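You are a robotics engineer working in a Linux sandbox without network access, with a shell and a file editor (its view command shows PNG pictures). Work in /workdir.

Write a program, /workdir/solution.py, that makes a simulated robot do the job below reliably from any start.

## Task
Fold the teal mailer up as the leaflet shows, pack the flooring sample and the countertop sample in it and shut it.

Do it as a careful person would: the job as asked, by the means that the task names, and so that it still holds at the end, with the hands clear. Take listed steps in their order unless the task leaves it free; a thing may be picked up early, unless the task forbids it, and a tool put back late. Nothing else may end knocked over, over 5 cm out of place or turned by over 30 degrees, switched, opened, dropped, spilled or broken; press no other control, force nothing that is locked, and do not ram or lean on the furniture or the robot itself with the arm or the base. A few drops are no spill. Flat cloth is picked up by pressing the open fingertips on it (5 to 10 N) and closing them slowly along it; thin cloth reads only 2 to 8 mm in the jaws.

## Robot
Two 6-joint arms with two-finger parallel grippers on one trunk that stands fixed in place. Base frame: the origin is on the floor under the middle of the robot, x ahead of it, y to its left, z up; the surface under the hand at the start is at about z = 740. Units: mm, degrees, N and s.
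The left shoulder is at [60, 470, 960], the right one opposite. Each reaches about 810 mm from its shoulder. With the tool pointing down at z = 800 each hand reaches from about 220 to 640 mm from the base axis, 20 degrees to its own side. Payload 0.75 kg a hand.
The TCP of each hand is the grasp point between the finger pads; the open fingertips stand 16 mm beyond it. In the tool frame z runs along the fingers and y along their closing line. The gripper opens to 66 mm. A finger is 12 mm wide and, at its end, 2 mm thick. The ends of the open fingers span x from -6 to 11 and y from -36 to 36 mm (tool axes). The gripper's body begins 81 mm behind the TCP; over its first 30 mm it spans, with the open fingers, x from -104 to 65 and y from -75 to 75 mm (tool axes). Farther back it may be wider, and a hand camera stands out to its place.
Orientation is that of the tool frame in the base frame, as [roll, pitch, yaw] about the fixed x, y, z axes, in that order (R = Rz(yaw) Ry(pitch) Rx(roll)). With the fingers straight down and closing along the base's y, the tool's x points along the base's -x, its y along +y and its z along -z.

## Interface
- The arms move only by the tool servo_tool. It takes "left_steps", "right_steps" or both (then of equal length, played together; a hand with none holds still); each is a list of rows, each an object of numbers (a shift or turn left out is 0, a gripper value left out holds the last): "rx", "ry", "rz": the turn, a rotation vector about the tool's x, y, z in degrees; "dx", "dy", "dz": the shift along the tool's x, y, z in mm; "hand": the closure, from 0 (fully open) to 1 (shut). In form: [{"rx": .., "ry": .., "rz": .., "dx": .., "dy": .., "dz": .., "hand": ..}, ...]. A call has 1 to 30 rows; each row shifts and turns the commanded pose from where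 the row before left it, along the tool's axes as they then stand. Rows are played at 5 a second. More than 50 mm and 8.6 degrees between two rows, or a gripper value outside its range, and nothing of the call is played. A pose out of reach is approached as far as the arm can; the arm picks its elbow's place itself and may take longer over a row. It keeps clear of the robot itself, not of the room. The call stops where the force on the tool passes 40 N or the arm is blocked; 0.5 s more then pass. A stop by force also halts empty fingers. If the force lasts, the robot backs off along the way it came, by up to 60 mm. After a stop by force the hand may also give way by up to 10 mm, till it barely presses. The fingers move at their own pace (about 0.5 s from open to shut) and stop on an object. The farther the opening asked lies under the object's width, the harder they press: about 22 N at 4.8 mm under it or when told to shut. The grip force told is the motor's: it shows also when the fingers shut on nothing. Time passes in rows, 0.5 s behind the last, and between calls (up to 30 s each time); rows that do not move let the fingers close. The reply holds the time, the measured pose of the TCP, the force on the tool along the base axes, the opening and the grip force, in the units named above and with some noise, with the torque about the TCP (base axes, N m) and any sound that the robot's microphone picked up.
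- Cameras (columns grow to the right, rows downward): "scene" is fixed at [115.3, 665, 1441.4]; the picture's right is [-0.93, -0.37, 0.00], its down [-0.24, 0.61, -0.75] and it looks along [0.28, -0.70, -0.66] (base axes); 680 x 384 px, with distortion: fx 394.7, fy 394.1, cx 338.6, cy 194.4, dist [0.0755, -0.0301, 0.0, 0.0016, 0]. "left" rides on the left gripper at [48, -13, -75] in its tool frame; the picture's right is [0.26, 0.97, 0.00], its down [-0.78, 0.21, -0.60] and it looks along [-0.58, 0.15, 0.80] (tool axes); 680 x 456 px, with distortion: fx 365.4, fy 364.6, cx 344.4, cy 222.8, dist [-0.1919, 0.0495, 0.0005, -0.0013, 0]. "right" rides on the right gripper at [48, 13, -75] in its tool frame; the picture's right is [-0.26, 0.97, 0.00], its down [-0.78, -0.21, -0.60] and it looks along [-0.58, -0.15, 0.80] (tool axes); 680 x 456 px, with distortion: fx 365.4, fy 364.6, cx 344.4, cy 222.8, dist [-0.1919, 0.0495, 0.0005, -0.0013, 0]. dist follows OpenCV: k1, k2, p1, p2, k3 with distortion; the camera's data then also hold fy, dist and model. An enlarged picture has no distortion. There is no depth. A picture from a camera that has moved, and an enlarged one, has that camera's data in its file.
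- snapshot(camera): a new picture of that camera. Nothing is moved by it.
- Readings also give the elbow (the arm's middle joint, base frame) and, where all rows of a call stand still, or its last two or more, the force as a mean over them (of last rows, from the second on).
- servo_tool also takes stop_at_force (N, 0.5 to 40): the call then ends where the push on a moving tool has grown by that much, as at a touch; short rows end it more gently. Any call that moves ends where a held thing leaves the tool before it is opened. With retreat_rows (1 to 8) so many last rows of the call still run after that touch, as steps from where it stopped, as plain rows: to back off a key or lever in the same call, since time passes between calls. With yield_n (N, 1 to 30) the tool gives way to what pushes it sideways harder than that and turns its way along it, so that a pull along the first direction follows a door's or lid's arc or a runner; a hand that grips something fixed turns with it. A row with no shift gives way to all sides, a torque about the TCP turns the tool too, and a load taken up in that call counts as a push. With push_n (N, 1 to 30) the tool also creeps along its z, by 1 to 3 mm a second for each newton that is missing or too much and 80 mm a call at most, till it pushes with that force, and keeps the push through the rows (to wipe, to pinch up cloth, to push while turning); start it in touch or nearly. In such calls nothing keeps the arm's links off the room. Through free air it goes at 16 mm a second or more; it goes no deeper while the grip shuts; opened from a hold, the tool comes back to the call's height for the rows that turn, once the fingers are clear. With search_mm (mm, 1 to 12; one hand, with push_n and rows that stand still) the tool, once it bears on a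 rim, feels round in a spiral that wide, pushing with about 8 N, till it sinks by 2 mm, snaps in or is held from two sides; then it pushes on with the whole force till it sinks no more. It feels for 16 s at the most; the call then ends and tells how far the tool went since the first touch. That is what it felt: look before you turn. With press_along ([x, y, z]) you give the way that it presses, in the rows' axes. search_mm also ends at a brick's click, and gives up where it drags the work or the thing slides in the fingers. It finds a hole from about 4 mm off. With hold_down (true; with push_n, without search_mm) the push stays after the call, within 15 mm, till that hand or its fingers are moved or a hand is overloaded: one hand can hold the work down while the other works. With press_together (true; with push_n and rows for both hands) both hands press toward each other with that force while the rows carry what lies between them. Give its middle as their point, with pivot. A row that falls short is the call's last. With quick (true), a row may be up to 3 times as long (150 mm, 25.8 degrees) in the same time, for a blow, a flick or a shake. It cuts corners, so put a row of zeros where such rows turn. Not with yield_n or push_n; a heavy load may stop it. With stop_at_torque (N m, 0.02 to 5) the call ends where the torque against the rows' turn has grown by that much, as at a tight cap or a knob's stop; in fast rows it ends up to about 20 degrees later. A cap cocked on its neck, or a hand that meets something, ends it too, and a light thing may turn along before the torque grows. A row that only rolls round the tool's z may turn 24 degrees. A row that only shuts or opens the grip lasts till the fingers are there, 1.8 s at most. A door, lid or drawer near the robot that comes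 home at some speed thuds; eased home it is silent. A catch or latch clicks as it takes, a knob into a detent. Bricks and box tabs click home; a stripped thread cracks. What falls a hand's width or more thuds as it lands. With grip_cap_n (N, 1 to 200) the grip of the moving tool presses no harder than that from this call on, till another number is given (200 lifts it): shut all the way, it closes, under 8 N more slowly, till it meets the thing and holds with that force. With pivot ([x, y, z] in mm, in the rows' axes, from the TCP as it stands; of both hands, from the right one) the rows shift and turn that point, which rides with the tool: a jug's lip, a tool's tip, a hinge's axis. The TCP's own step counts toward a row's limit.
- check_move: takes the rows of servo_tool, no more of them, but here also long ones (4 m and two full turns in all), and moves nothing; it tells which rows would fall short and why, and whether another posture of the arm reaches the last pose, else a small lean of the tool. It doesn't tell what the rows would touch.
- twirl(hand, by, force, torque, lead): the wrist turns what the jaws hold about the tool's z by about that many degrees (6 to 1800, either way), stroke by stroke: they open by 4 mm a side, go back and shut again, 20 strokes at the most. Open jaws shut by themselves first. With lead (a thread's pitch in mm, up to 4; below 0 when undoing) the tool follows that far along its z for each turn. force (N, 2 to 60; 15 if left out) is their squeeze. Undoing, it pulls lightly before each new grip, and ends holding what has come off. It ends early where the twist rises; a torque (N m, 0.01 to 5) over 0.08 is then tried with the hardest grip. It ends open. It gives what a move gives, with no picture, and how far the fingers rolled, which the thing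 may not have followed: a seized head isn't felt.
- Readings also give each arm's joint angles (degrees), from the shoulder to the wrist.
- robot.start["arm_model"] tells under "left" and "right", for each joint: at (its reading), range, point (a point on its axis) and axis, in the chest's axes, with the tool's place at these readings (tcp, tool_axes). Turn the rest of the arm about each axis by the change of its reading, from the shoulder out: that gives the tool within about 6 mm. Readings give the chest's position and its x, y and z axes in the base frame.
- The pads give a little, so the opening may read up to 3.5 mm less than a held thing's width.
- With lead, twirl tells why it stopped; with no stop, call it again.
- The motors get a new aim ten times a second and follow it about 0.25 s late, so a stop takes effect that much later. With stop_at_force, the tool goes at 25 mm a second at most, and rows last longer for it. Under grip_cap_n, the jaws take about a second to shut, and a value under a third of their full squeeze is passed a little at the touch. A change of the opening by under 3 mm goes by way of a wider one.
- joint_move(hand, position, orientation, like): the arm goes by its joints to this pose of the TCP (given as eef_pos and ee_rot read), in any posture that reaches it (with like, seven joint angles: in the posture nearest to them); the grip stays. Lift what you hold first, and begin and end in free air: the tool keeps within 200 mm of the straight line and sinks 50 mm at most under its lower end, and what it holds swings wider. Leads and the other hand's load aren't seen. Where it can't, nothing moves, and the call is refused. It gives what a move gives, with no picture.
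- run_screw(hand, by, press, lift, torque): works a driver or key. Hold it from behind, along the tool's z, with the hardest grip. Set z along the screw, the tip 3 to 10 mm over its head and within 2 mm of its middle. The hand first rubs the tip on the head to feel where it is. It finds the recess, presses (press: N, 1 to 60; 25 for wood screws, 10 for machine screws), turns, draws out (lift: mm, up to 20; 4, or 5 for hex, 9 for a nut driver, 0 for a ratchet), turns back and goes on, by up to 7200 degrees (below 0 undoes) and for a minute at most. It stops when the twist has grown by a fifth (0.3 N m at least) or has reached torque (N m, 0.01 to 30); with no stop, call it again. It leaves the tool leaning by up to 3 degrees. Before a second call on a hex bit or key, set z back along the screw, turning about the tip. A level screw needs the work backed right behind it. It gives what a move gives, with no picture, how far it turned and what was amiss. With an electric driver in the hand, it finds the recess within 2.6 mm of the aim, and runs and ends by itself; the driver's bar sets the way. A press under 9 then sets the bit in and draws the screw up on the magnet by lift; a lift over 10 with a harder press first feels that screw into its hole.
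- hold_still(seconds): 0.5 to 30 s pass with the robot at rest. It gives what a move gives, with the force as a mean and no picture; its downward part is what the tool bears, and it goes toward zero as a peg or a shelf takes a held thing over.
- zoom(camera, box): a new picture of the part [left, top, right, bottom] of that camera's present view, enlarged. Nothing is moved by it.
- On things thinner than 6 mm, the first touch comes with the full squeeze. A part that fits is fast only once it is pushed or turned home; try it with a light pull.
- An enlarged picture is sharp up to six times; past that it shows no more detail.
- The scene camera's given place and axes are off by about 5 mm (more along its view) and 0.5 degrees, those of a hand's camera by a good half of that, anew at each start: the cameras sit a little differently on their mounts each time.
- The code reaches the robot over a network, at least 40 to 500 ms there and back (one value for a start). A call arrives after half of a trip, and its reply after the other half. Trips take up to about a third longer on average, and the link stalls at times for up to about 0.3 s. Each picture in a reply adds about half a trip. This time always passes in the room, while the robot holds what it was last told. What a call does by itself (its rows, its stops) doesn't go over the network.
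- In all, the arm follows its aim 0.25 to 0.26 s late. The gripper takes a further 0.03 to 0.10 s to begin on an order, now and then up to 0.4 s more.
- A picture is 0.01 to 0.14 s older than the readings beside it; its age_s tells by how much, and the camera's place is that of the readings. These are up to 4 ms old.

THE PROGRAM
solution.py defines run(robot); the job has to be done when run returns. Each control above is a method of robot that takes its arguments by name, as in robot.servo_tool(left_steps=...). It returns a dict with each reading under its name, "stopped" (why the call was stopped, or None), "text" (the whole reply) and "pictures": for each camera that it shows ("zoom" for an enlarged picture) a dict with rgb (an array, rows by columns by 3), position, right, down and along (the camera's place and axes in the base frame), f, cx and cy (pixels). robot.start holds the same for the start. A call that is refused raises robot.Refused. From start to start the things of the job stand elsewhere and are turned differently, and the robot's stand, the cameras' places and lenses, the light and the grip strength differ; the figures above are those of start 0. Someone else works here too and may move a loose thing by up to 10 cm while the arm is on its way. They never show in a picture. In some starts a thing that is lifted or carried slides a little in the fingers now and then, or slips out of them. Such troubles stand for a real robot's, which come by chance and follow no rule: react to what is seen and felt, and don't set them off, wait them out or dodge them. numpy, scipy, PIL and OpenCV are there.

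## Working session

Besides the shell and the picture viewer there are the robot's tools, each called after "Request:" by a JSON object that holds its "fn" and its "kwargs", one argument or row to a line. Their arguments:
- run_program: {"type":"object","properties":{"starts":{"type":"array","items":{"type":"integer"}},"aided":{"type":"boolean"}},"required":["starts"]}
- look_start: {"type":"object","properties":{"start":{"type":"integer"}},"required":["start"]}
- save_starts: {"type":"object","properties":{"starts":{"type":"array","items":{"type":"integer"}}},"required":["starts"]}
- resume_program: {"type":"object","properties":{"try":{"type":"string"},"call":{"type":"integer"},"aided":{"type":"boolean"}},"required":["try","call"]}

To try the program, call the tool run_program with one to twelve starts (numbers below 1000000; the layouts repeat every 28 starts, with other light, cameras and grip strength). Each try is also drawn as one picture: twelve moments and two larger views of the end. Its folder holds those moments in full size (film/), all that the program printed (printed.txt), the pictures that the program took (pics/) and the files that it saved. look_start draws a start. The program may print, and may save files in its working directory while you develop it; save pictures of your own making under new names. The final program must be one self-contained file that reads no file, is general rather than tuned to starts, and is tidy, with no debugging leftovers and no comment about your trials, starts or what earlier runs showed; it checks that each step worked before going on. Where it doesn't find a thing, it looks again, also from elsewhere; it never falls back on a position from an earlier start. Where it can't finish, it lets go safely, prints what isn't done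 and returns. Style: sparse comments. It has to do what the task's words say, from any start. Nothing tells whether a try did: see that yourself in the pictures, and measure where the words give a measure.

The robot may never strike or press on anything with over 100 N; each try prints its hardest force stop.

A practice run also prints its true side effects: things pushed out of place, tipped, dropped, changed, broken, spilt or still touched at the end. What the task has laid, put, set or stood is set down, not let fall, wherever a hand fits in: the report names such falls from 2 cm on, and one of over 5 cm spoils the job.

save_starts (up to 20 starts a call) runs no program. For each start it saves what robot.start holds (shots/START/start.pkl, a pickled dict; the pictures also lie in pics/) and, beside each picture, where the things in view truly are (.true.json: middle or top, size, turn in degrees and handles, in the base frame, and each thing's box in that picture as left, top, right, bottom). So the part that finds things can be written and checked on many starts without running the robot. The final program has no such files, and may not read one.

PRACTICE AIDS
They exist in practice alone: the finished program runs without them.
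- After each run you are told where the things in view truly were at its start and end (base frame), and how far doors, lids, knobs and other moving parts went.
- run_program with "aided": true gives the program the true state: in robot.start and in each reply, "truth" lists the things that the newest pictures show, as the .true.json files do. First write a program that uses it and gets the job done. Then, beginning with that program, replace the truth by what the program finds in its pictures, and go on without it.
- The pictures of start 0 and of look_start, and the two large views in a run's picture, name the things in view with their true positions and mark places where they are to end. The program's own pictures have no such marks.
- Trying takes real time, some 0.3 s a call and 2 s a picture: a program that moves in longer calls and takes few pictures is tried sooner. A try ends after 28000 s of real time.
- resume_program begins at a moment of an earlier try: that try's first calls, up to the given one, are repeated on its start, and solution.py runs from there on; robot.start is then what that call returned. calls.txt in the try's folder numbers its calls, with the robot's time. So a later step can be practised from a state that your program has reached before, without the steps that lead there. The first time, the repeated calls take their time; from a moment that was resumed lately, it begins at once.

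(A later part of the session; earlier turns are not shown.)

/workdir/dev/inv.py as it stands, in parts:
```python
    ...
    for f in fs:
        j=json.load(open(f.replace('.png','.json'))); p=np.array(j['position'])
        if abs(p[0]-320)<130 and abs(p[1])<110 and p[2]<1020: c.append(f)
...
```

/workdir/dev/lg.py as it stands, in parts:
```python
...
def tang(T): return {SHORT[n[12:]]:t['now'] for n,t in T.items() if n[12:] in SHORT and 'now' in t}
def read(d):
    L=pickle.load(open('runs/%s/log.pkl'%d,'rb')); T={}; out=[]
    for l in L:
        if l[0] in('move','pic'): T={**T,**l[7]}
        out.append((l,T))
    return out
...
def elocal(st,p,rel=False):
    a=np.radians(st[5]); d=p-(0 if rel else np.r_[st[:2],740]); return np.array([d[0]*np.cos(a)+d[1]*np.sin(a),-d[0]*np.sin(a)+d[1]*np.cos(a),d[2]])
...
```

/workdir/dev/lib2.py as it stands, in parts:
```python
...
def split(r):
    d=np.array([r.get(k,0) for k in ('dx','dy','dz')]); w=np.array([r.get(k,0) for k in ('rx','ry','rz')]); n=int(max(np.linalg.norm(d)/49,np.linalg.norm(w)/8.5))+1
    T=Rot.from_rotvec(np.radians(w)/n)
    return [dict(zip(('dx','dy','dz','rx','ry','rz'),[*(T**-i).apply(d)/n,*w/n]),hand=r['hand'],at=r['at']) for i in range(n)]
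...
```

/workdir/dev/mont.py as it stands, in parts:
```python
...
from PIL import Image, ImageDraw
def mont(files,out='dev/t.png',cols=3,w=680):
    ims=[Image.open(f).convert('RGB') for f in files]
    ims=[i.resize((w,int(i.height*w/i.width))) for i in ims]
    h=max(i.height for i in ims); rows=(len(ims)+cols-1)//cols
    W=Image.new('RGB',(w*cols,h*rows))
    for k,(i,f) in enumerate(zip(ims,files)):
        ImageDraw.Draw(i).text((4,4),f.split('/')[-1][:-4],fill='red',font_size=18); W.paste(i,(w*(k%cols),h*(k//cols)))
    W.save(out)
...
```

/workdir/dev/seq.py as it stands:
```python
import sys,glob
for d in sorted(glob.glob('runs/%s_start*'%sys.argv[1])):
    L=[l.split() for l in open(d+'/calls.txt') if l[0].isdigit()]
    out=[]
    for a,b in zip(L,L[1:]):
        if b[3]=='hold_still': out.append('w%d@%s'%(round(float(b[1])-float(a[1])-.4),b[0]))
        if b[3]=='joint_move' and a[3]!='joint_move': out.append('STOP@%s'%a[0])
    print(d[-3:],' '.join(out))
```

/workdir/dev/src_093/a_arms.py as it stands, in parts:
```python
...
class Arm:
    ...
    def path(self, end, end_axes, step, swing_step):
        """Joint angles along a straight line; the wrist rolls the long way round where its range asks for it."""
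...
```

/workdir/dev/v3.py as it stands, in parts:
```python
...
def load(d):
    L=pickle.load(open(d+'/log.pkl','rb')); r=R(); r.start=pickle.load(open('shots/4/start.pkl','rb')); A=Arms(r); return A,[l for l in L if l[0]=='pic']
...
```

```bash
cd /workdir; cat > dev/pc.py <<'E'
"""pictures by call number"""
import sys,glob,os,json,numpy as np,cv2
def crop(f,pt,half=150,size=300):
    j=json.load(open(f.replace('.png','.json'))); im=cv2.imread(f)
    R=np.array([j['right'],j['down'],j['along']]); l=R@(np.array(pt)-j['position'])
    x,y=l[:2]/l[2]; k=j.get('dist',[0]*5); r2=x*x+y*y; g=1+k[0]*r2+k[1]*r2*r2
    u,v=x*g*j['f']+j['cx'],y*g*j['f']+j['cy']; h=half*j['f']/l[2]
    M=np.array([[size/2/h,0,size/2-u*size/2/h],[0,size/2/h,size/2-v*size/2/h]])
    o=cv2.warpAffine(im,M,(size,size),flags=cv2.INTER_CUBIC)
    return np.clip(255*(o/255.)**.7,0,255).astype(np.uint8)
def pics(d):
    L=[l.split() for l in open(d+'/calls.txt') if l[0].isdigit()]
    c=[int(l[0]) for l in L if l[3] in('snapshot','zoom')]
    fs=sorted(glob.glob(d+'/pics/*.png'),key=lambda f:int(os.path.basename(f).split('_')[0]))
    fs=[f for f in fs if not os.path.basename(f).startswith('000')]
    assert len(c)==len(fs),(len(c),len(fs))
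    return list(zip(c,fs))
def sheet(tiles,name,n=6):
    while len(tiles)%n: tiles.append(tiles[0]*0)
    cv2.imwrite(name,np.vstack([np.hstack(tiles[i:i+n]) for i in range(0,len(tiles),n)]))
def lab(t,s): cv2.putText(t,s,(3,15),0,.5,(0,255,255),2); return t
E
cat > dev/t5.py <<'E'
from pc import *
T=[]
for s,c in ((103,745),(105,775),(105,903),(111,724),(111,852),(110,703)):
    P=pics('runs/094_start%d'%s)
    # the look after the last wing, and the look after the shut
    before=[p for p in P if p[0]<c and 'zoom' not in p[1]]
    sel=[p for p in before if abs(json.load(open(p[1].replace('.png','.json')))['position'][1])>380 and json.load(open(p[1].replace('.png','.json')))['position'][2]>1000]
    l=[p for p in sel if 'left' in p[1]][-1]; r=[p for p in sel if 'right' in p[1]][-1]
    z=[p for p in P if p[0]<c and 'zoom' in p[1]][-1]
    after=[p for p in P if p[0]>c][:3]
    for k,f in (l,r,z,*after): T.append(lab(crop(f,(345,0,830),150,260),'%d %d %s'%(s,k,f.split('_')[-1][:-4])))
sheet(T,'dev/t.png')
E
PYTHONPATH=dev python3 dev/t5.py
```

```text
Traceback (most recent call last):
  File "/workdir/dev/t5.py", line 1, in <module>
    from pc import *
  File "/workdir/dev/pc.py", line 2, in <module>
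    import sys,glob,os,json,numpy as np,cv2
ModuleNotFoundError: No module named 'cv2'
```

View /workdir/dev/t.png

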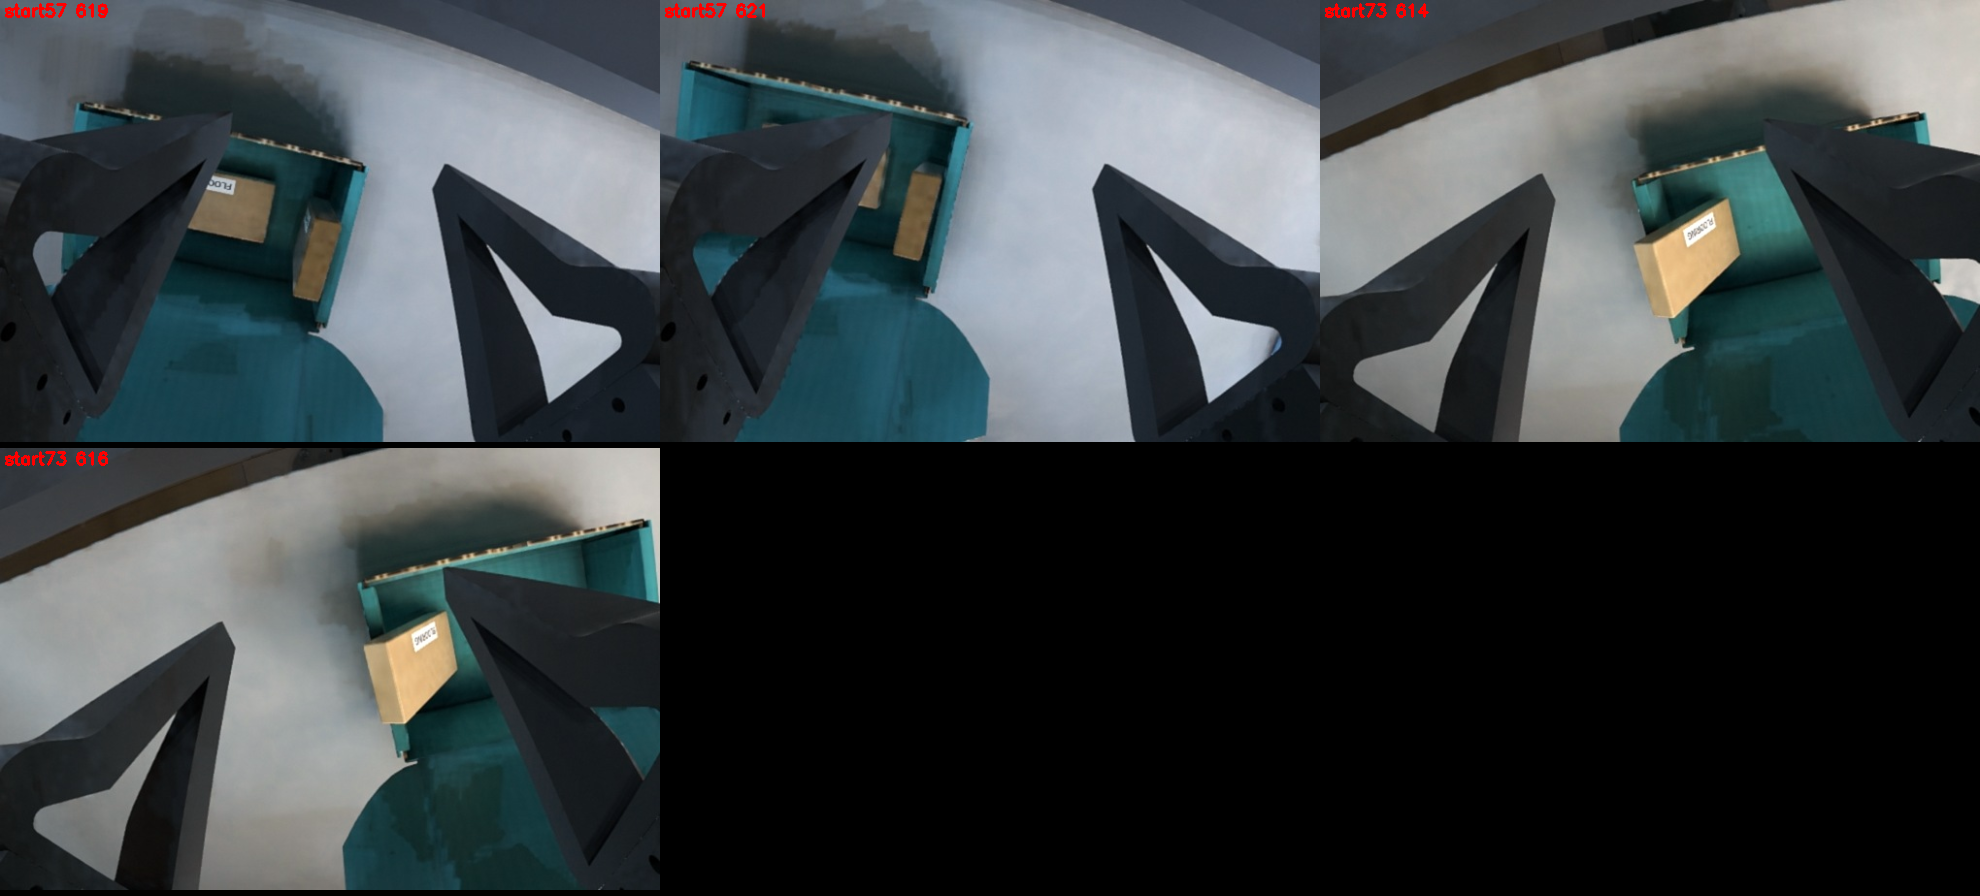

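```bash
cd /workdir; python3 dev/t5.py
```

```text
(no output)
```

View /workdir/dev/t.png

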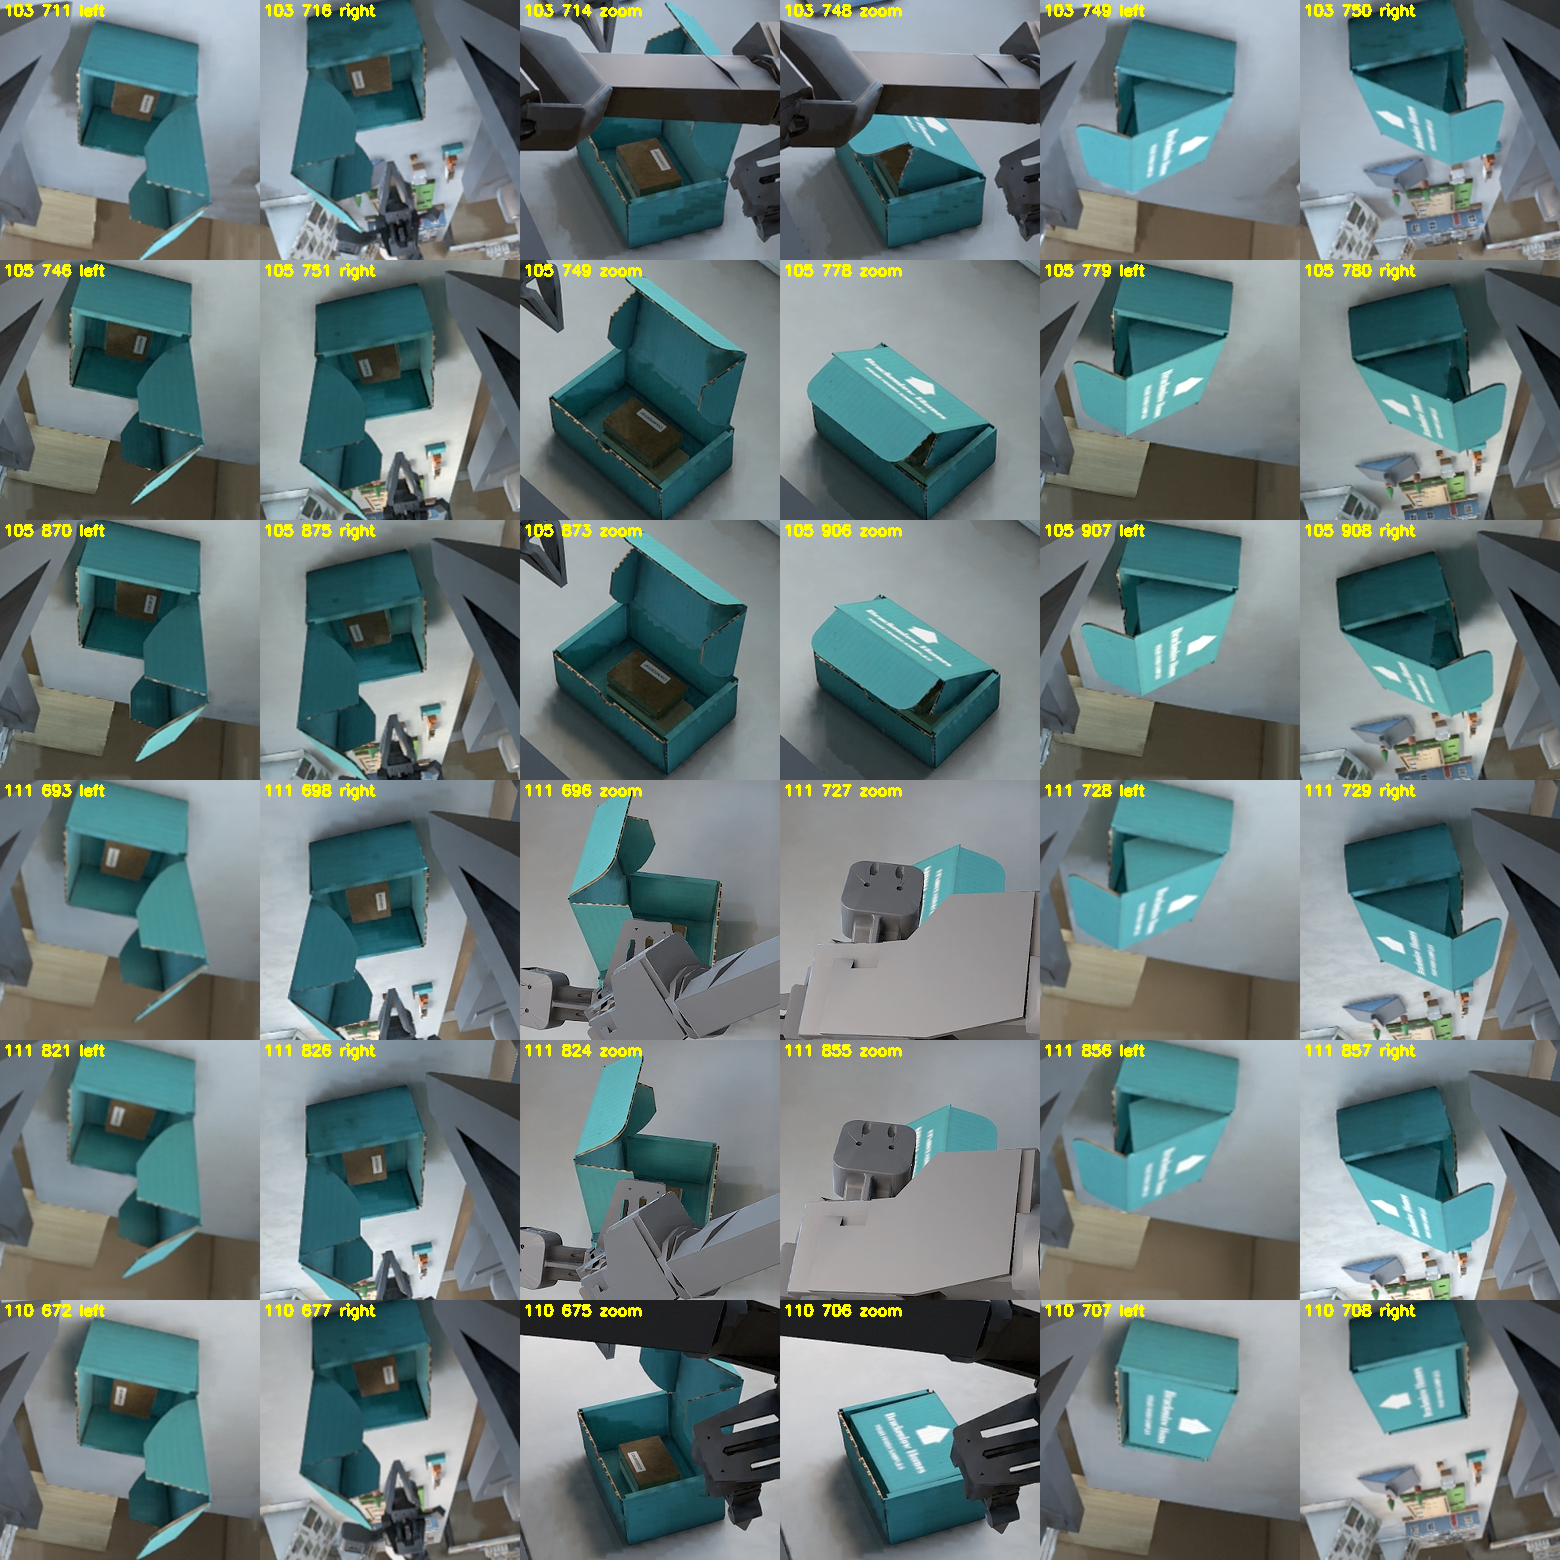

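```bash
cd /workdir
cat dev/over.py; cat dev/lg.py; cat dev/x_force.py
```

```text
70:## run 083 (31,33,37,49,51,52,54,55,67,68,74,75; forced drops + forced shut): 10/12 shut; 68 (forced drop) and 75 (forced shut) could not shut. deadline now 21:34
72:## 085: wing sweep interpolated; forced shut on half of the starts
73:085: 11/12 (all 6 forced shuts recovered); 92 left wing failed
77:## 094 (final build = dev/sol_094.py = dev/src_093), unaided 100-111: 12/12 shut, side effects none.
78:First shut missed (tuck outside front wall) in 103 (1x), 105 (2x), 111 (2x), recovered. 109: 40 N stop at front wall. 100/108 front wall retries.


# ================= development overlay =================
import pickle,time,traceback,sys,zlib,base64
np.set_printoptions(precision=1,suppress=True,linewidth=200)
LOG=[]; DRY=False; RESUME=None; FIRST=0; LAST=99
class Spy:
    """counts calls, logs the truth, hides it from the program"""
    def __init__(s,robot):
        s.r=robot; s.start=robot.start; s.Refused=robot.Refused; s.n=0; s.moved=0; s.t=robot.start.get('t',0); s.T={}; s.job=None; s.see(robot.start)
    def see(s,r):
        s.t=r.get('t',s.t); s.T={t['name']:t for t in r.get('truth') or []}
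    def where(s):
        f=sys._getframe(2); o=[]
        while f and f.f_code.co_name!='run': o.append((f.f_code.co_name,f.f_lineno)); f=f.f_back
        return o[::-1]
    def __getattr__(s,name):
        def call(**k):
            try: r=getattr(s.r,name)(**k)
            except s.Refused as e: s.n+=1; LOG.append(('refused',s.n,str(e),s.where())); raise
            s.n+=1; s.see(r); j=s.job
            if not j or DRY: return r
            if name in('snapshot','zoom'):
                p=dict(next(iter(r['pictures'].values()))); p['rgb']=cv2.imencode('.jpg',p['rgb'],[1,93])[1]
                LOG.append(('pic',s.n,k['camera'],p,{h:(a.q.copy(),a.gap) for h,a in j.arms.arm.items()},j.state.copy(),{k:v.copy() for k,v in j.calibration.items()},s.T,s.where()))
            else:
                if name=='servo_tool': s.moved=s.n
                for a in j.arms.arm.values(): a.read(r)
                LOG.append(('move',s.n,s.t,name,[h for h in NAME if NAME[h]+'_steps' in k],{h:(a.point,a.goal,a.axes,a.gap,np.array(r[a.name+'_contact_force']),a.q.copy(),a.shift.copy()) for h,a in j.arms.arm.items()},j.state.copy(),s.T,s.where(),r.get('stopped'),r.get('heard'),r['text'] if r.get('stopped') or 'reach' in r['text'] else ''))
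            return r
        return call
def dump(j):
    sc=dict(vars(j.scene),maps=None,clear=np.zeros(j.scene.clear.shape,bool))
    return base64.b85encode(zlib.compress(pickle.dumps(({k:v for k,v in vars(j).items() if k not in('robot','arms','scene')},{h:dict(vars(a),command=tuple(a.command)) for h,a in j.arms.arm.items()},sc))))
def restore(spy):
    spy.n,blob=RESUME; V,A,sc=pickle.loads(zlib.decompress(base64.b85decode(blob))); j=Job.__new__(Job); vars(j).update(V); j.robot=spy; j.arms=Arms(spy); j.scene=View.__new__(View); vars(j.scene).update(sc)
    for h,a in j.arms.arm.items(): vars(a).update(A[h]); a.command=Row(*a.command); DRY or a.read(spy.start)
    return j
_fit=Sight.fit; _sample=Sight.fit_sample; _init=Failed.__init__
def fit(s,*a):
    f=_fit(s,*a); LOG.append(('fit',s.robot.n,f.state.copy(),0,f.hits,f.share,[(len(m.index),m.tried) for m in f.matches])); return f
def fit_sample(s,shape,*a,**k):
    f=_sample(s,shape,*a,**k); LOG.append(('sample',s.robot.n,shape.name,(a[1] if f is None else f).copy(),int(f is not None),0)); return f
def init(s,why): _init(s,why); LOG.append(('failed',SPY[0].n,why)); DRY and DRY.failed(why)
Sight.fit=fit; Sight.fit_sample=fit_sample; Failed.__init__=init; SPY=[]
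def run(robot):
    t0=time.time(); spy=robot if isinstance(robot,Spy) else Spy(robot); SPY.append(spy); name=''
    try:
        j=spy.job=restore(spy) if RESUME else Job(spy)
        for k,(name,step) in list(enumerate(j.steps()))[FIRST:LAST+1]:
            LOG.append(('step',spy.n,k,name,spy.moved,dump(j))); step()
            if DRY: DRY.report(name)
        LOG.append(('step',spy.n,k+1,'end',spy.moved,dump(j)))
    except Failed as e:
        print('FAILED',name,e)
        if DRY: raise
    except Exception as e:
        print('CRASH',repr(e),[(f.name,f.lineno) for f in traceback.extract_tb(e.__traceback__)][1:])
        if DRY: raise
    finally:
        print('real',round(time.time()-t0),'t',round(spy.t))
        if not DRY: pickle.dump(LOG,open('log.pkl','wb'))
"""lg.py RUN [s] : steps+events | lg.py RUN m lo hi : moves | lg.py RUN f lo hi : fits"""
import sys,pickle,glob,numpy as np
NAME={1:'right',-1:'left'}
SHORT={'front wall':'front','back wall':'back','lid':'lid','tuck flap':'tuck'}
for s_,w_ in NAME.items(): SHORT.update({w_+' front ear':('front ear',s_),w_+' back ear':('back ear',s_),w_+' outer wall':('outer',s_),w_+' wall top':('rim',s_),w_+' inner wall':('inner',s_),w_+' lid wing':('wing',s_)})
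ORDER=['front','back','lid','tuck']+[(n,s) for s in (1,-1) for n in('front ear','back ear','outer','rim','inner','wing')]
def tag(k): return k[0] if isinstance(k,str) else 'LR'[k[1]>0]+''.join(w[0] for w in k[0].split())
def tang(T): return {SHORT[n[12:]]:t['now'] for n,t in T.items() if n[12:] in SHORT and 'now' in t}
def read(d):
    L=pickle.load(open('runs/%s/log.pkl'%d,'rb')); T={}; out=[]
    for l in L:
        if l[0] in('move','pic'): T={**T,**l[7]}
        out.append((l,T))
    return out
def pose(T):
    m=T.get('teal mailer'); return 'M%.0f,%.0f,%.0f/%.0f/%.0f'%(*m['centre'],m['yaw'],m['tilt']) if m else 'M?'
def local(T,p):
    m=T['teal mailer']; a=np.radians(m['yaw']); d=p-[*m['centre'][:2],740]; return np.array([d[0]*np.cos(a)+d[1]*np.sin(a),-d[0]*np.sin(a)+d[1]*np.cos(a),d[2]])
def elocal(st,p,rel=False):
    a=np.radians(st[5]); d=p-(0 if rel else np.r_[st[:2],740]); return np.array([d[0]*np.cos(a)+d[1]*np.sin(a),-d[0]*np.sin(a)+d[1]*np.cos(a),d[2]])
def place(w): return '>'.join(n for n,_ in w if n not in('<lambda>','until','action','go','together','play','call','view','zoomed','<listcomp>'))[-42:]
f3=lambda v:'%.0f,%.0f,%.0f'%tuple(v)
def changed(T,last):
    A=tang(T); s=' '.join('%s=%.0f'%(tag(k),A[k]) for k in ORDER if k in A and abs(A[k]-last.get(k,0))>=1); last.update({k:v for k,v in A.items() if abs(v-last.get(k,0))>=1}); return s
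if __name__=='__main__':
  for d in sorted(glob.glob('runs/'+sys.argv[1])):
    d=d[5:]; mode=(sys.argv[2:] or 's')[0]; lo,hi=map(int,(sys.argv[3:]+['0','9999'])[:2] if len(sys.argv)!=4 else (sys.argv[3],9999)); last={}; print('==',d); t=0; g=None; w=[]
    for l,T in read(d):
        if l[0]=='move': t=l[2]
        if l[0] in('move','pic'): w=l[8]
        if l[0]=='fit' and g is None and 'teal mailer' in T: m=T['teal mailer']; g=l[2][[0,1,5]]-[*m['centre'][:2],m['yaw']]
        if not lo<=l[1]<=hi: continue
        if l[0]=='step': print('%d t%.0f %s %s -> [%d %s]'%(l[1],t,pose(T),changed(T,last) if mode=='s' else '',l[2],l[3]))
        elif l[0] in('failed','refused'): print('  ',l[1],'!!',l[2][:90],place(w))
        elif l[0]=='move':
            if mode=='m':
                print(l[1],place(l[8])[-22:],*['%s(%s e%s F%s g%.1f)'%('LR'[h>0],f3(elocal(l[6],a[0])),f3(elocal(l[6],a[0]-a[1],1)),f3(elocal(l[6],a[4],1)),a[3]) for h,a in l[5].items() if h in l[4] or 'both' in sys.argv],pose(T),changed(T,last),l[9] or '',l[10] or '')
            elif l[10] or l[9] and 'held' not in l[9]: print('  ',l[1],place(l[8]),l[10] or '',(l[9] or '')[:60])
        elif l[0]=='fit' and mode in 'fe':
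            m=T.get('teal mailer'); A=tang(T); e=l[2][[0,1,5]]-[*m['centre'][:2],m['yaw']]-g; bad=['%s %.0f/%.0f'%(tag(k),l[2][6+i],A[k]) for i,k in enumerate(ORDER) if k in A and abs(l[2][6+i]-A[k])>(4 if mode=='f' else 10)]
            if mode=='f' or bad or np.abs(e).max()>3: print('  ',l[1],place(w)[-26:],'%.1f,%.1f,%.1f'%tuple(e),'hits %d %.2f'%l[4:6],*bad)
        elif l[0]=='sample' and mode in 'fes':
            s=T.get(l[2]); print('  ',l[1],l[2][:5],place(w)[-12:],f3(l[3][[0,1,5]]),'true',s and f3([*s['centre'][:2],s['yaw']]),l[4],'%.2f'%l[5])
_push=Job.push_lid_shut
def push(s):
    if not hasattr(s,'forced') and int(abs(s.robot.start['left_eef_pos'][1]*10))%4==0:
        s.forced=1; print('forced shut failure'); d=-14*s.v[:2]; s.state[:2]+=d
        try: _push(s)
        finally: s.state[:2]-=d
    else: _push(s)
Job.push_lid_shut=push
```

```bash
cd /workdir; for r in 081 082 083 084 085; do python3 dev/seq.py $r | sed "s/^/$r /" | sed -E 's/STOP@[0-9]+ ?//g; s/@[0-9]+//g'; done
```

```text
081 rt0 w7 w7 w10 w4 w18 w4 w18 w6 w8
081 rt1 w7 w7 w10 w4 w18 w4 w18 w6 w8
081 t10 w7 w7 w10 w4 w18 w4 w18 w6 w8 w6 w8
081 t13 w7 w7 w10 w4 w18 w4 w18 w6 w8 w6 w8
081 t17 w8 w8 w10 w4 w18 w5 w19 w7 w9 
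081 rt2 w7 w7 w10 w4 w18 w4 w18 w6 w8 w6 w8 w6 w8 w6 
081 t20 w7 w7 w10 w4 w18 w4 w18 w6 w8
081 t25 w7 w7 w10 w4 w18 w4 w18 w6 w8
081 rt4 w7 w7 w10 w4 w18 w4 w18 w6 w8 
081 rt7 w7 w7 w10 w4 w18 w4 w18 w6 w8 w6 w9 w6 w8
082 t31 
082 t33 
082 t34 w7 w7 w10 w4 w18 w4 w18 w6 w8 w6 w8
082 t36 w8 w7 w10 w5 w19 w5 w18 w7 w9 w6 w8
082 t37 
082 t39 w7 w7 w10 w5 w18 w4 w19 w7 w9 w6 w8 w7 w9 w7 
082 t40 w7 w7 w10
082 t42 w8 w8 w11 w5 w19 w5 w19 w7 w9
082 t43 w7 w7 w10 w4 w18 w4 w18 w6 w8 w6
082 t44 w7 w8 w11 w4 w18 w5 w18 w7 w9
082 t46 w7 w7 w10 w4 w18 w4 w18 
082 t47 w7 w7 w10 w4 w18 w18 w18 w18 w18
083 t31 w7 w7 w10 w4 w18 w4 w18 w6 w8
083 t33 w7 w8 w11 w5 w19 w5 w19 w7 w8 w6 w7 w8
083 t37 w7 w7 w10 w4 w18 w4 w18 w6 w8 w6 w6 w8
083 t49 w7 w7 w10 w4 w18 w4 w18 w6 w8 w6 w6 w8 w6 w6 w8
083 t51 w7 w7 w10 w4 w18 w4 w18 w6 w6 w6 w8
083 t52 w7 w7 w10 w4 w18 w4 w18 w6 w8
083 t54 w7 w7 w11 w5 w19 w4 w19 w6 w8
083 t55 w7 w8 w10 w4 w18 w4 w18 w6 w8
083 t67 w7 w7 w10 w4 w18 w4 w18 w6 w8
083 t68 w7 w7 w10 w4 w18 w4 w18 w6 
083 t74 w7 w7 w10 w4 w18 w4 w18 w6 w8
083 t75 w7 w7 w10 w4 w18 w4 w18 w6 w8 
084 t56 w7 w7 w10 w10 w4 w18 w4 w18 w6 w8
084 t57 w7 w7 w10 w4 w18 w4 w18
084 t58 w7 w7 w10 w4 w18 w4 w18
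084 t60 w7 w7 w10 w4 w18 w4 w18 w6 w8
084 t62 w7 w7 w10 w4 w18 w4 w18 w6
084 t63 w7 w7 w10 w4 w18 w4 w18 w6 w8
084 t66 w7 w7 w10 w4 w18 w4 w18 w6
084 t69 w7 w7 w10 w4 w18 w4 w18 w6
084 t73 w7 w7 w10 w4 w18 w4 w18 w6 w8
084 t76 w8 w8 w10 w4 w18 w4 w19 w7
084 t78 w7 w7 w10 w4 w18 w4 w18 w6
084 t81 w7 w7 w10 w4 w18 w4 w18 w6
085 t58 w7 w7 w10 w4 w18 w4 w18 w6 w8 w6 w6 w9 w6 w6 w8
085 t62 w7 w7 w10 w4 w18 w4 w18 w6 w8 w6 w6 w8
085 t66 w7 w7 w10 w4 w18 w4 w18 w6 w8
085 t68 w7 w7 w10 w4 w18 w4 w18 w6 w8
085 t69 w7 w7 w10 w4 w18 w4 w18 w6 w8 w6 w6 w8 w6 w6 w8
085 t75 w7 w7 w10 w4 w18 w4 w18 w6 w8 w6 w6 w8
085 t85 w7 w7 w10 w4 w18 w4 w18 w6 w8
085 t88 w7 w7 w10 w4 w18 w4 w18 w6 w8
085 t89 w7 w7 w10 w4 w18 w4 w18 w6 w6 w6 w8
085 t91 w7 w7 w10 w4 w18 w4 w18 w6 w8 w6 w6 w8
085 t92 w7 w7 w10 w4 w18 w4 w18 w6
085 t93 w7 w7 w10 w4 w18 w4 w18 w6 w8
```

```bash
cd /workdir; cat > dev/sh.py <<'E'
import sys,glob,numpy as np
sys.path.insert(0,'dev')
from lg import *
for pat in sys.argv[1:]:
  for d in sorted(glob.glob('runs/'+pat)):
    try: R=read(d[5:])
    except Exception: continue
    seq=[];cur=None
    for l,T in R:
        if l[0]!='move': continue
        w=[x for x in l[8] if x[0]=='push_lid_shut']
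        if w:
            if cur is None: cur=[]; seq.append(cur)
            cur.append((l,T,w[0][1],any(x[0]=='push' and 0 for x in l[8])))
        else: cur=None
    for cur in seq:
        lines=sorted({c[2] for c in cur}); last={k:[c for c in cur if c[2]==lines[k]][-1] for k in range(len(lines))}
        s=''; 
        A0=tang(cur[0][1]); l0=cur[0][0]; m0=cur[0][1]['teal mailer']
        for k,c in last.items():
            l,T=c[:2]; A=tang(T); a=l[5][1]; e=elocal(l[6],a[0]-a[1],1); m=T['teal mailer']
            mv=elocal(l[6],np.r_[np.array(m['centre'][:2])-m0['centre'][:2],0],1)
            if k>=len(lines)-6 and k<len(lines)-2: s+=' | l%.0f t%.0f b%.0f e%.0f,%.0f g%.0f m%.0f'%(A['lid'],A['tuck'],A['back'],e[1],e[2],a[3],mv[1])
        A=tang(cur[-1][1]); ev=elocal(l0[6],np.r_[np.array(m0['centre'][:2])-l0[6][:2],0],1)
        print(d[5:8]+'/'+d.split('start')[1],'OK ' if A['tuck']>75 and A['lid']>80 else 'BAD','f%.0f b%.0f/%.0f t%.0f dv%.0f'%(A0['front'],A0['back'],l0[6][7],A0['tuck'],ev[1]),s)
E
python3 dev/sh.py '083_*' '084_*' '085_*'
```

```text
083/31 OK  f88 b86/86 t64 dv-3  | l51 t110 b86 e-3,-6 g49 m1 | l53 t101 b86 e-2,-2 g45 m7 | l92 t86 b86 e-1,-11 g64 m9 | l92 t86 b86 e-1,-5 g64 m7
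083/33 BAD f89 b86/87 t63 dv9  | l63 t76 b87 e-6,-9 g47 m0 | l57 t77 b87 e0,3 g47 m0 | l89 t35 b87 e2,-7 g64 m-0 | l86 t44 b87 e6,-1 g65 m-0
083/33 OK  f89 b84/85 t56 dv-4  | l63 t97 b84 e-10,-8 g47 m-1 | l56 t113 b84 e1,1 g47 m0 | l86 t92 b84 e1,-4 g66 m1 | l96 t83 b86 e4,-8 g66 m1
083/37 BAD f88 b85/86 t66 dv14  | l58 t91 b86 e-3,-3 g43 m-1 | l53 t90 b86 e1,3 g46 m-1 | l88 t42 b86 e1,-6 g66 m0 | l85 t52 b89 e8,0 g66 m0
083/37 OK  f85 b84/83 t66 dv0  | l54 t114 b84 e-3,-6 g47 m0 | l51 t111 b84 e-1,-1 g46 m1 | l90 t87 b84 e-2,-6 g64 m3 | l92 t85 b84 e4,-2 g64 m3
083/49 BAD f87 b86/86 t59 dv12  | l73 t59 b86 e-2,-14 g46 m27 | l65 t59 b86 e-0,-1 g46 m27 | l89 t31 b86 e-0,-6 g64 m27 | l86 t41 b89 e4,1 g65 m27
083/49 BAD f84 b84/83 t48 dv-1  | l64 t93 b84 e-11,-8 g47 m0 | l60 t87 b84 e0,1 g47 m11 | l92 t24 b84 e1,-8 g66 m16 | l90 t30 b84 e6,-1 g66 m16
083/49 OK  f85 b84/83 t49 dv-1  | l63 t96 b84 e-10,-7 g47 m1 | l58 t103 b84 e1,1 g47 m6 | l96 t82 b84 e3,-12 g66 m12 | l97 t81 b84 e2,-8 g66 m12
083/51 BAD f87 b85/85 t65 dv18  | l-10 t65 b85 e1,-0 g64 m0 | l31 t63 b85 e5,6 g66 m0 | l35 t59 b85 e-1,2 g66 m0
083/51 OK  f84 b84/83 t65 dv4  | l36 t81 b84 e-0,0 g65 m-1 | l48 t112 b86 e-1,-1 g46 m-1 | l96 t82 b84 e-3,-12 g64 m-1 | l97 t82 b84 e-1,-7 g64 m-1
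083/52 OK  f88 b85/84 t65 dv-0  | l53 t111 b86 e-4,-5 g46 m0 | l48 t110 b86 e-1,1 g48 m0 | l96 t83 b85 e-3,-11 g66 m1 | l96 t83 b85 e-1,-6 g65 m1
083/54 OK  f88 b84/84 t65 dv3  | l50 t107 b84 e-3,-0 g47 m-0 | l51 t108 b84 e-3,-1 g47 m-0 | l85 t92 b84 e-1,-3 g65 m1 | l93 t86 b84 e4,-4 g64 m-0
083/55 OK  f88 b85/84 t58 dv1  | l60 t104 b85 e-8,-9 g48 m1 | l54 t109 b85 e-0,1 g46 m1 | l93 t86 b85 e-0,-8 g65 m3 | l94 t84 b85 e2,-3 g65 m3
083/67 OK  f88 b85/84 t61 dv0  | l55 t104 b85 e-5,-4 g46 m0 | l52 t108 b85 e-1,0 g46 m0 | l90 t88 b85 e-0,-8 g65 m1 | l92 t86 b85 e2,-3 g66 m1
083/68 BAD f87 b85/85 t60 dv1  | l-6 t60 b85 e-1,6 g65 m0 | l24 t77 b85 e4,4 g66 m0 | l24 t61 b85 e2,-3 g66 m-4
083/68 BAD f86 b87/86 t62 dv1  | l1 t62 b87 e-1,9 g66 m0 | l23 t85 b87 e2,3 g66 m0 | l24 t86 b87 e1,1 g66 m0 | l18 t109 b91 e12,15 g60 m0
083/68 BAD f86 b89/88 t65 dv1  | l-3 t65 b89 e0,11 g66 m0 | l20 t83 b89 e3,4 g66 m-0 | l21 t82 b89 e1,3 g66 m-0 | l20 t98 b89 e12,22 g64 m-0
083/68 BAD f86 b90/89 t68 dv2  | l-3 t68 b90 e-2,12 g66 m0 | l21 t86 b90 e2,3 g66 m0 | l22 t87 b90 e1,1 g66 m0 | l20 t103 b90 e13,23 g62 m0
083/74 OK  f87 b85/85 t64 dv0  | l52 t109 b86 e-5,-4 g46 m0 | l46 t111 b86 e0,4 g46 m0 | l82 t95 b85 e-1,-1 g64 m0 | l84 t92 b86 e8,3 g64 m0
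083/75 BAD f87 b85/84 t60 dv15  | l72 t67 b84 e-5,-11 g46 m46 | l65 t70 b84 e1,1 g46 m46 | l89 t42 b84 e-1,-7 g66 m58 | l81 t59 b84 e-2,-8 g66 m58
084/56 OK  f88 b84/83 t60 dv1  | l53 t104 b84 e-5,-3 g47 m0 | l49 t105 b84 e-1,3 g46 m1 | l85 t91 b84 e-0,-4 g65 m1 | l90 t88 b85 e4,-1 g65 m1
084/60 OK  f88 b85/85 t65 dv1  | l50 t110 b85 e-2,-1 g47 m0 | l50 t112 b85 e-0,-0 g46 m0 | l90 t88 b85 e-2,-7 g65 m0 | l93 t85 b85 e2,-4 g65 m0
084/63 OK  f87 b84/84 t61 dv-0  | l55 t110 b86 e-5,-7 g47 m0 | l52 t108 b85 e-2,-0 g46 m0 | l89 t88 b84 e-2,-6 g65 m1 | l91 t87 b84 e4,-2 g65 m1
084/73 OK  f89 b89/88 t50 dv3  | l49 t110 b89 e-5,-4 g47 m-1 | l48 t112 b89 e-2,-2 g46 m0 | l94 t85 b85 e-1,-9 g65 m0 | l95 t84 b85 e0,-5 g65 m0
085/58 BAD f88 b85/85 t62 dv15  | l62 t80 b85 e-4,-5 g46 m0 | l58 t82 b85 e0,1 g46 m0 | l90 t35 b85 e3,-6 g64 m0 | l86 t46 b85 e9,1 g65 m0
085/58 BAD f86 b84/85 t52 dv1  | l62 t95 b84 e-8,-5 g48 m0 | l58 t94 b84 e0,2 g49 m6 | l91 t30 b84 e4,-6 g66 m14 | l89 t36 b86 e9,1 g66 m14
085/58 OK  f85 b84/85 t52 dv0  | l62 t98 b84 e-8,-6 g48 m0 | l57 t106 b84 e-1,1 g48 m1 | l94 t84 b84 e3,-9 g65 m6 | l96 t82 b84 e3,-5 g66 m6
085/62 BAD f88 b85/85 t65 dv15  | l58 t88 b89 e-6,-8 g46 m-1 | l52 t93 b89 e-0,1 g46 m-1 | l87 t45 b88 e1,-7 g66 m0 | l85 t50 b90 e7,-1 g66 m0
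085/62 OK  f86 b84/84 t68 dv1  | l53 t111 b84 e-2,-4 g47 m0 | l52 t109 b84 e-2,-1 g46 m0 | l94 t84 b84 e-3,-10 g66 m0 | l93 t85 b84 e1,-3 g66 m0
085/66 OK  f88 b85/85 t64 dv2  | l50 t109 b85 e-1,-1 g47 m0 | l49 t110 b85 e-1,-0 g46 m0 | l95 t84 b85 e-0,-12 g66 m1 | l94 t85 b85 e4,-5 g66 m1
085/68 OK  f88 b85/85 t62 dv2  | l52 t104 b85 e-2,-1 g47 m0 | l48 t103 b85 e2,6 g46 m2 | l93 t85 b85 e0,-9 g65 m3 | l93 t86 b85 e2,-3 g65 m3
085/69 BAD f88 b85/85 t64 dv11  | l60 t79 b85 e-4,-4 g46 m0 | l59 t85 b85 e-0,-2 g46 m0 | l90 t39 b85 e2,-7 g64 m0 | l87 t46 b85 e7,1 g65 m0
085/69 BAD f88 b84/84 t52 dv-2  | l61 t95 b84 e-9,-5 g48 m0 | l56 t102 b84 e-1,1 g48 m2 | l67 t90 b84 e6,12 g66 m8 | l77 t56 b91 e6,6 g66 m8
085/69 OK  f86 b84/84 t55 dv-2  | l59 t96 b84 e-8,-4 g48 m0 | l53 t103 b84 e-0,5 g48 m0 | l84 t96 b84 e1,-4 g66 m1 | l90 t87 b84 e5,-2 g65 m0
085/75 BAD f87 b85/84 t66 dv15  | l59 t84 b86 e-4,-4 g47 m0 | l55 t90 b86 e2,1 g47 m0 | l89 t36 b86 e1,-7 g66 m0 | l85 t48 b86 e6,-1 g66 m0
085/75 OK  f86 b84/83 t62 dv1  | l53 t108 b84 e-4,-2 g47 m0 | l51 t104 b84 e3,2 g46 m7 | l92 t86 b84 e2,-8 g66 m8 | l93 t85 b84 e4,-3 g66 m8
085/85 OK  f87 b85/84 t62 dv4  | l52 t103 b85 e-2,1 g47 m0 | l53 t108 b85 e-0,-2 g46 m0 | l93 t86 b85 e1,-8 g65 m0 | l95 t84 b85 e1,-4 g64 m0
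085/88 OK  f88 b84/85 t61 dv1  | l54 t106 b85 e-6,-3 g47 m0 | l52 t110 b84 e0,2 g46 m0 | l80 t106 b84 e4,1 g65 m1 | l87 t93 b91 e2,-3 g66 m1
085/89 BAD f88 b85/85 t63 dv11  | l-12 t63 b85 e-2,8 g63 m0 | l32 t62 b85 e2,4 g66 m0
085/89 OK  f86 b84/84 t63 dv-3  | l51 t109 b85 e-3,-3 g47 m0 | l49 t110 b85 e-1,-0 g46 m0 | l81 t104 b84 e2,-2 g66 m0 | l90 t88 b85 e2,-2 g65 m0
085/91 BAD f88 b84/84 t70 dv17  | l60 t79 b85 e-3,-3 g46 m-1 | l57 t84 b85 e1,1 g46 m-1 | l89 t41 b85 e3,-6 g64 m-1 | l85 t49 b85 e9,-1 g64 m-1
085/91 OK  f87 b84/84 t56 dv3  | l56 t102 b84 e-5,-6 g50 m0 | l52 t110 b84 e1,-1 g47 m0 | l91 t87 b84 e-0,-7 g66 m1 | l95 t84 b84 e4,-6 g66 m1
085/93 OK  f89 b85/85 t61 dv1  | l54 t108 b85 e-3,-5 g46 m0 | l53 t107 b85 e-2,-3 g46 m0 | l95 t84 b85 e-1,-11 g65 m0 | l95 t84 b85 e-0,-6 g65 m0
```

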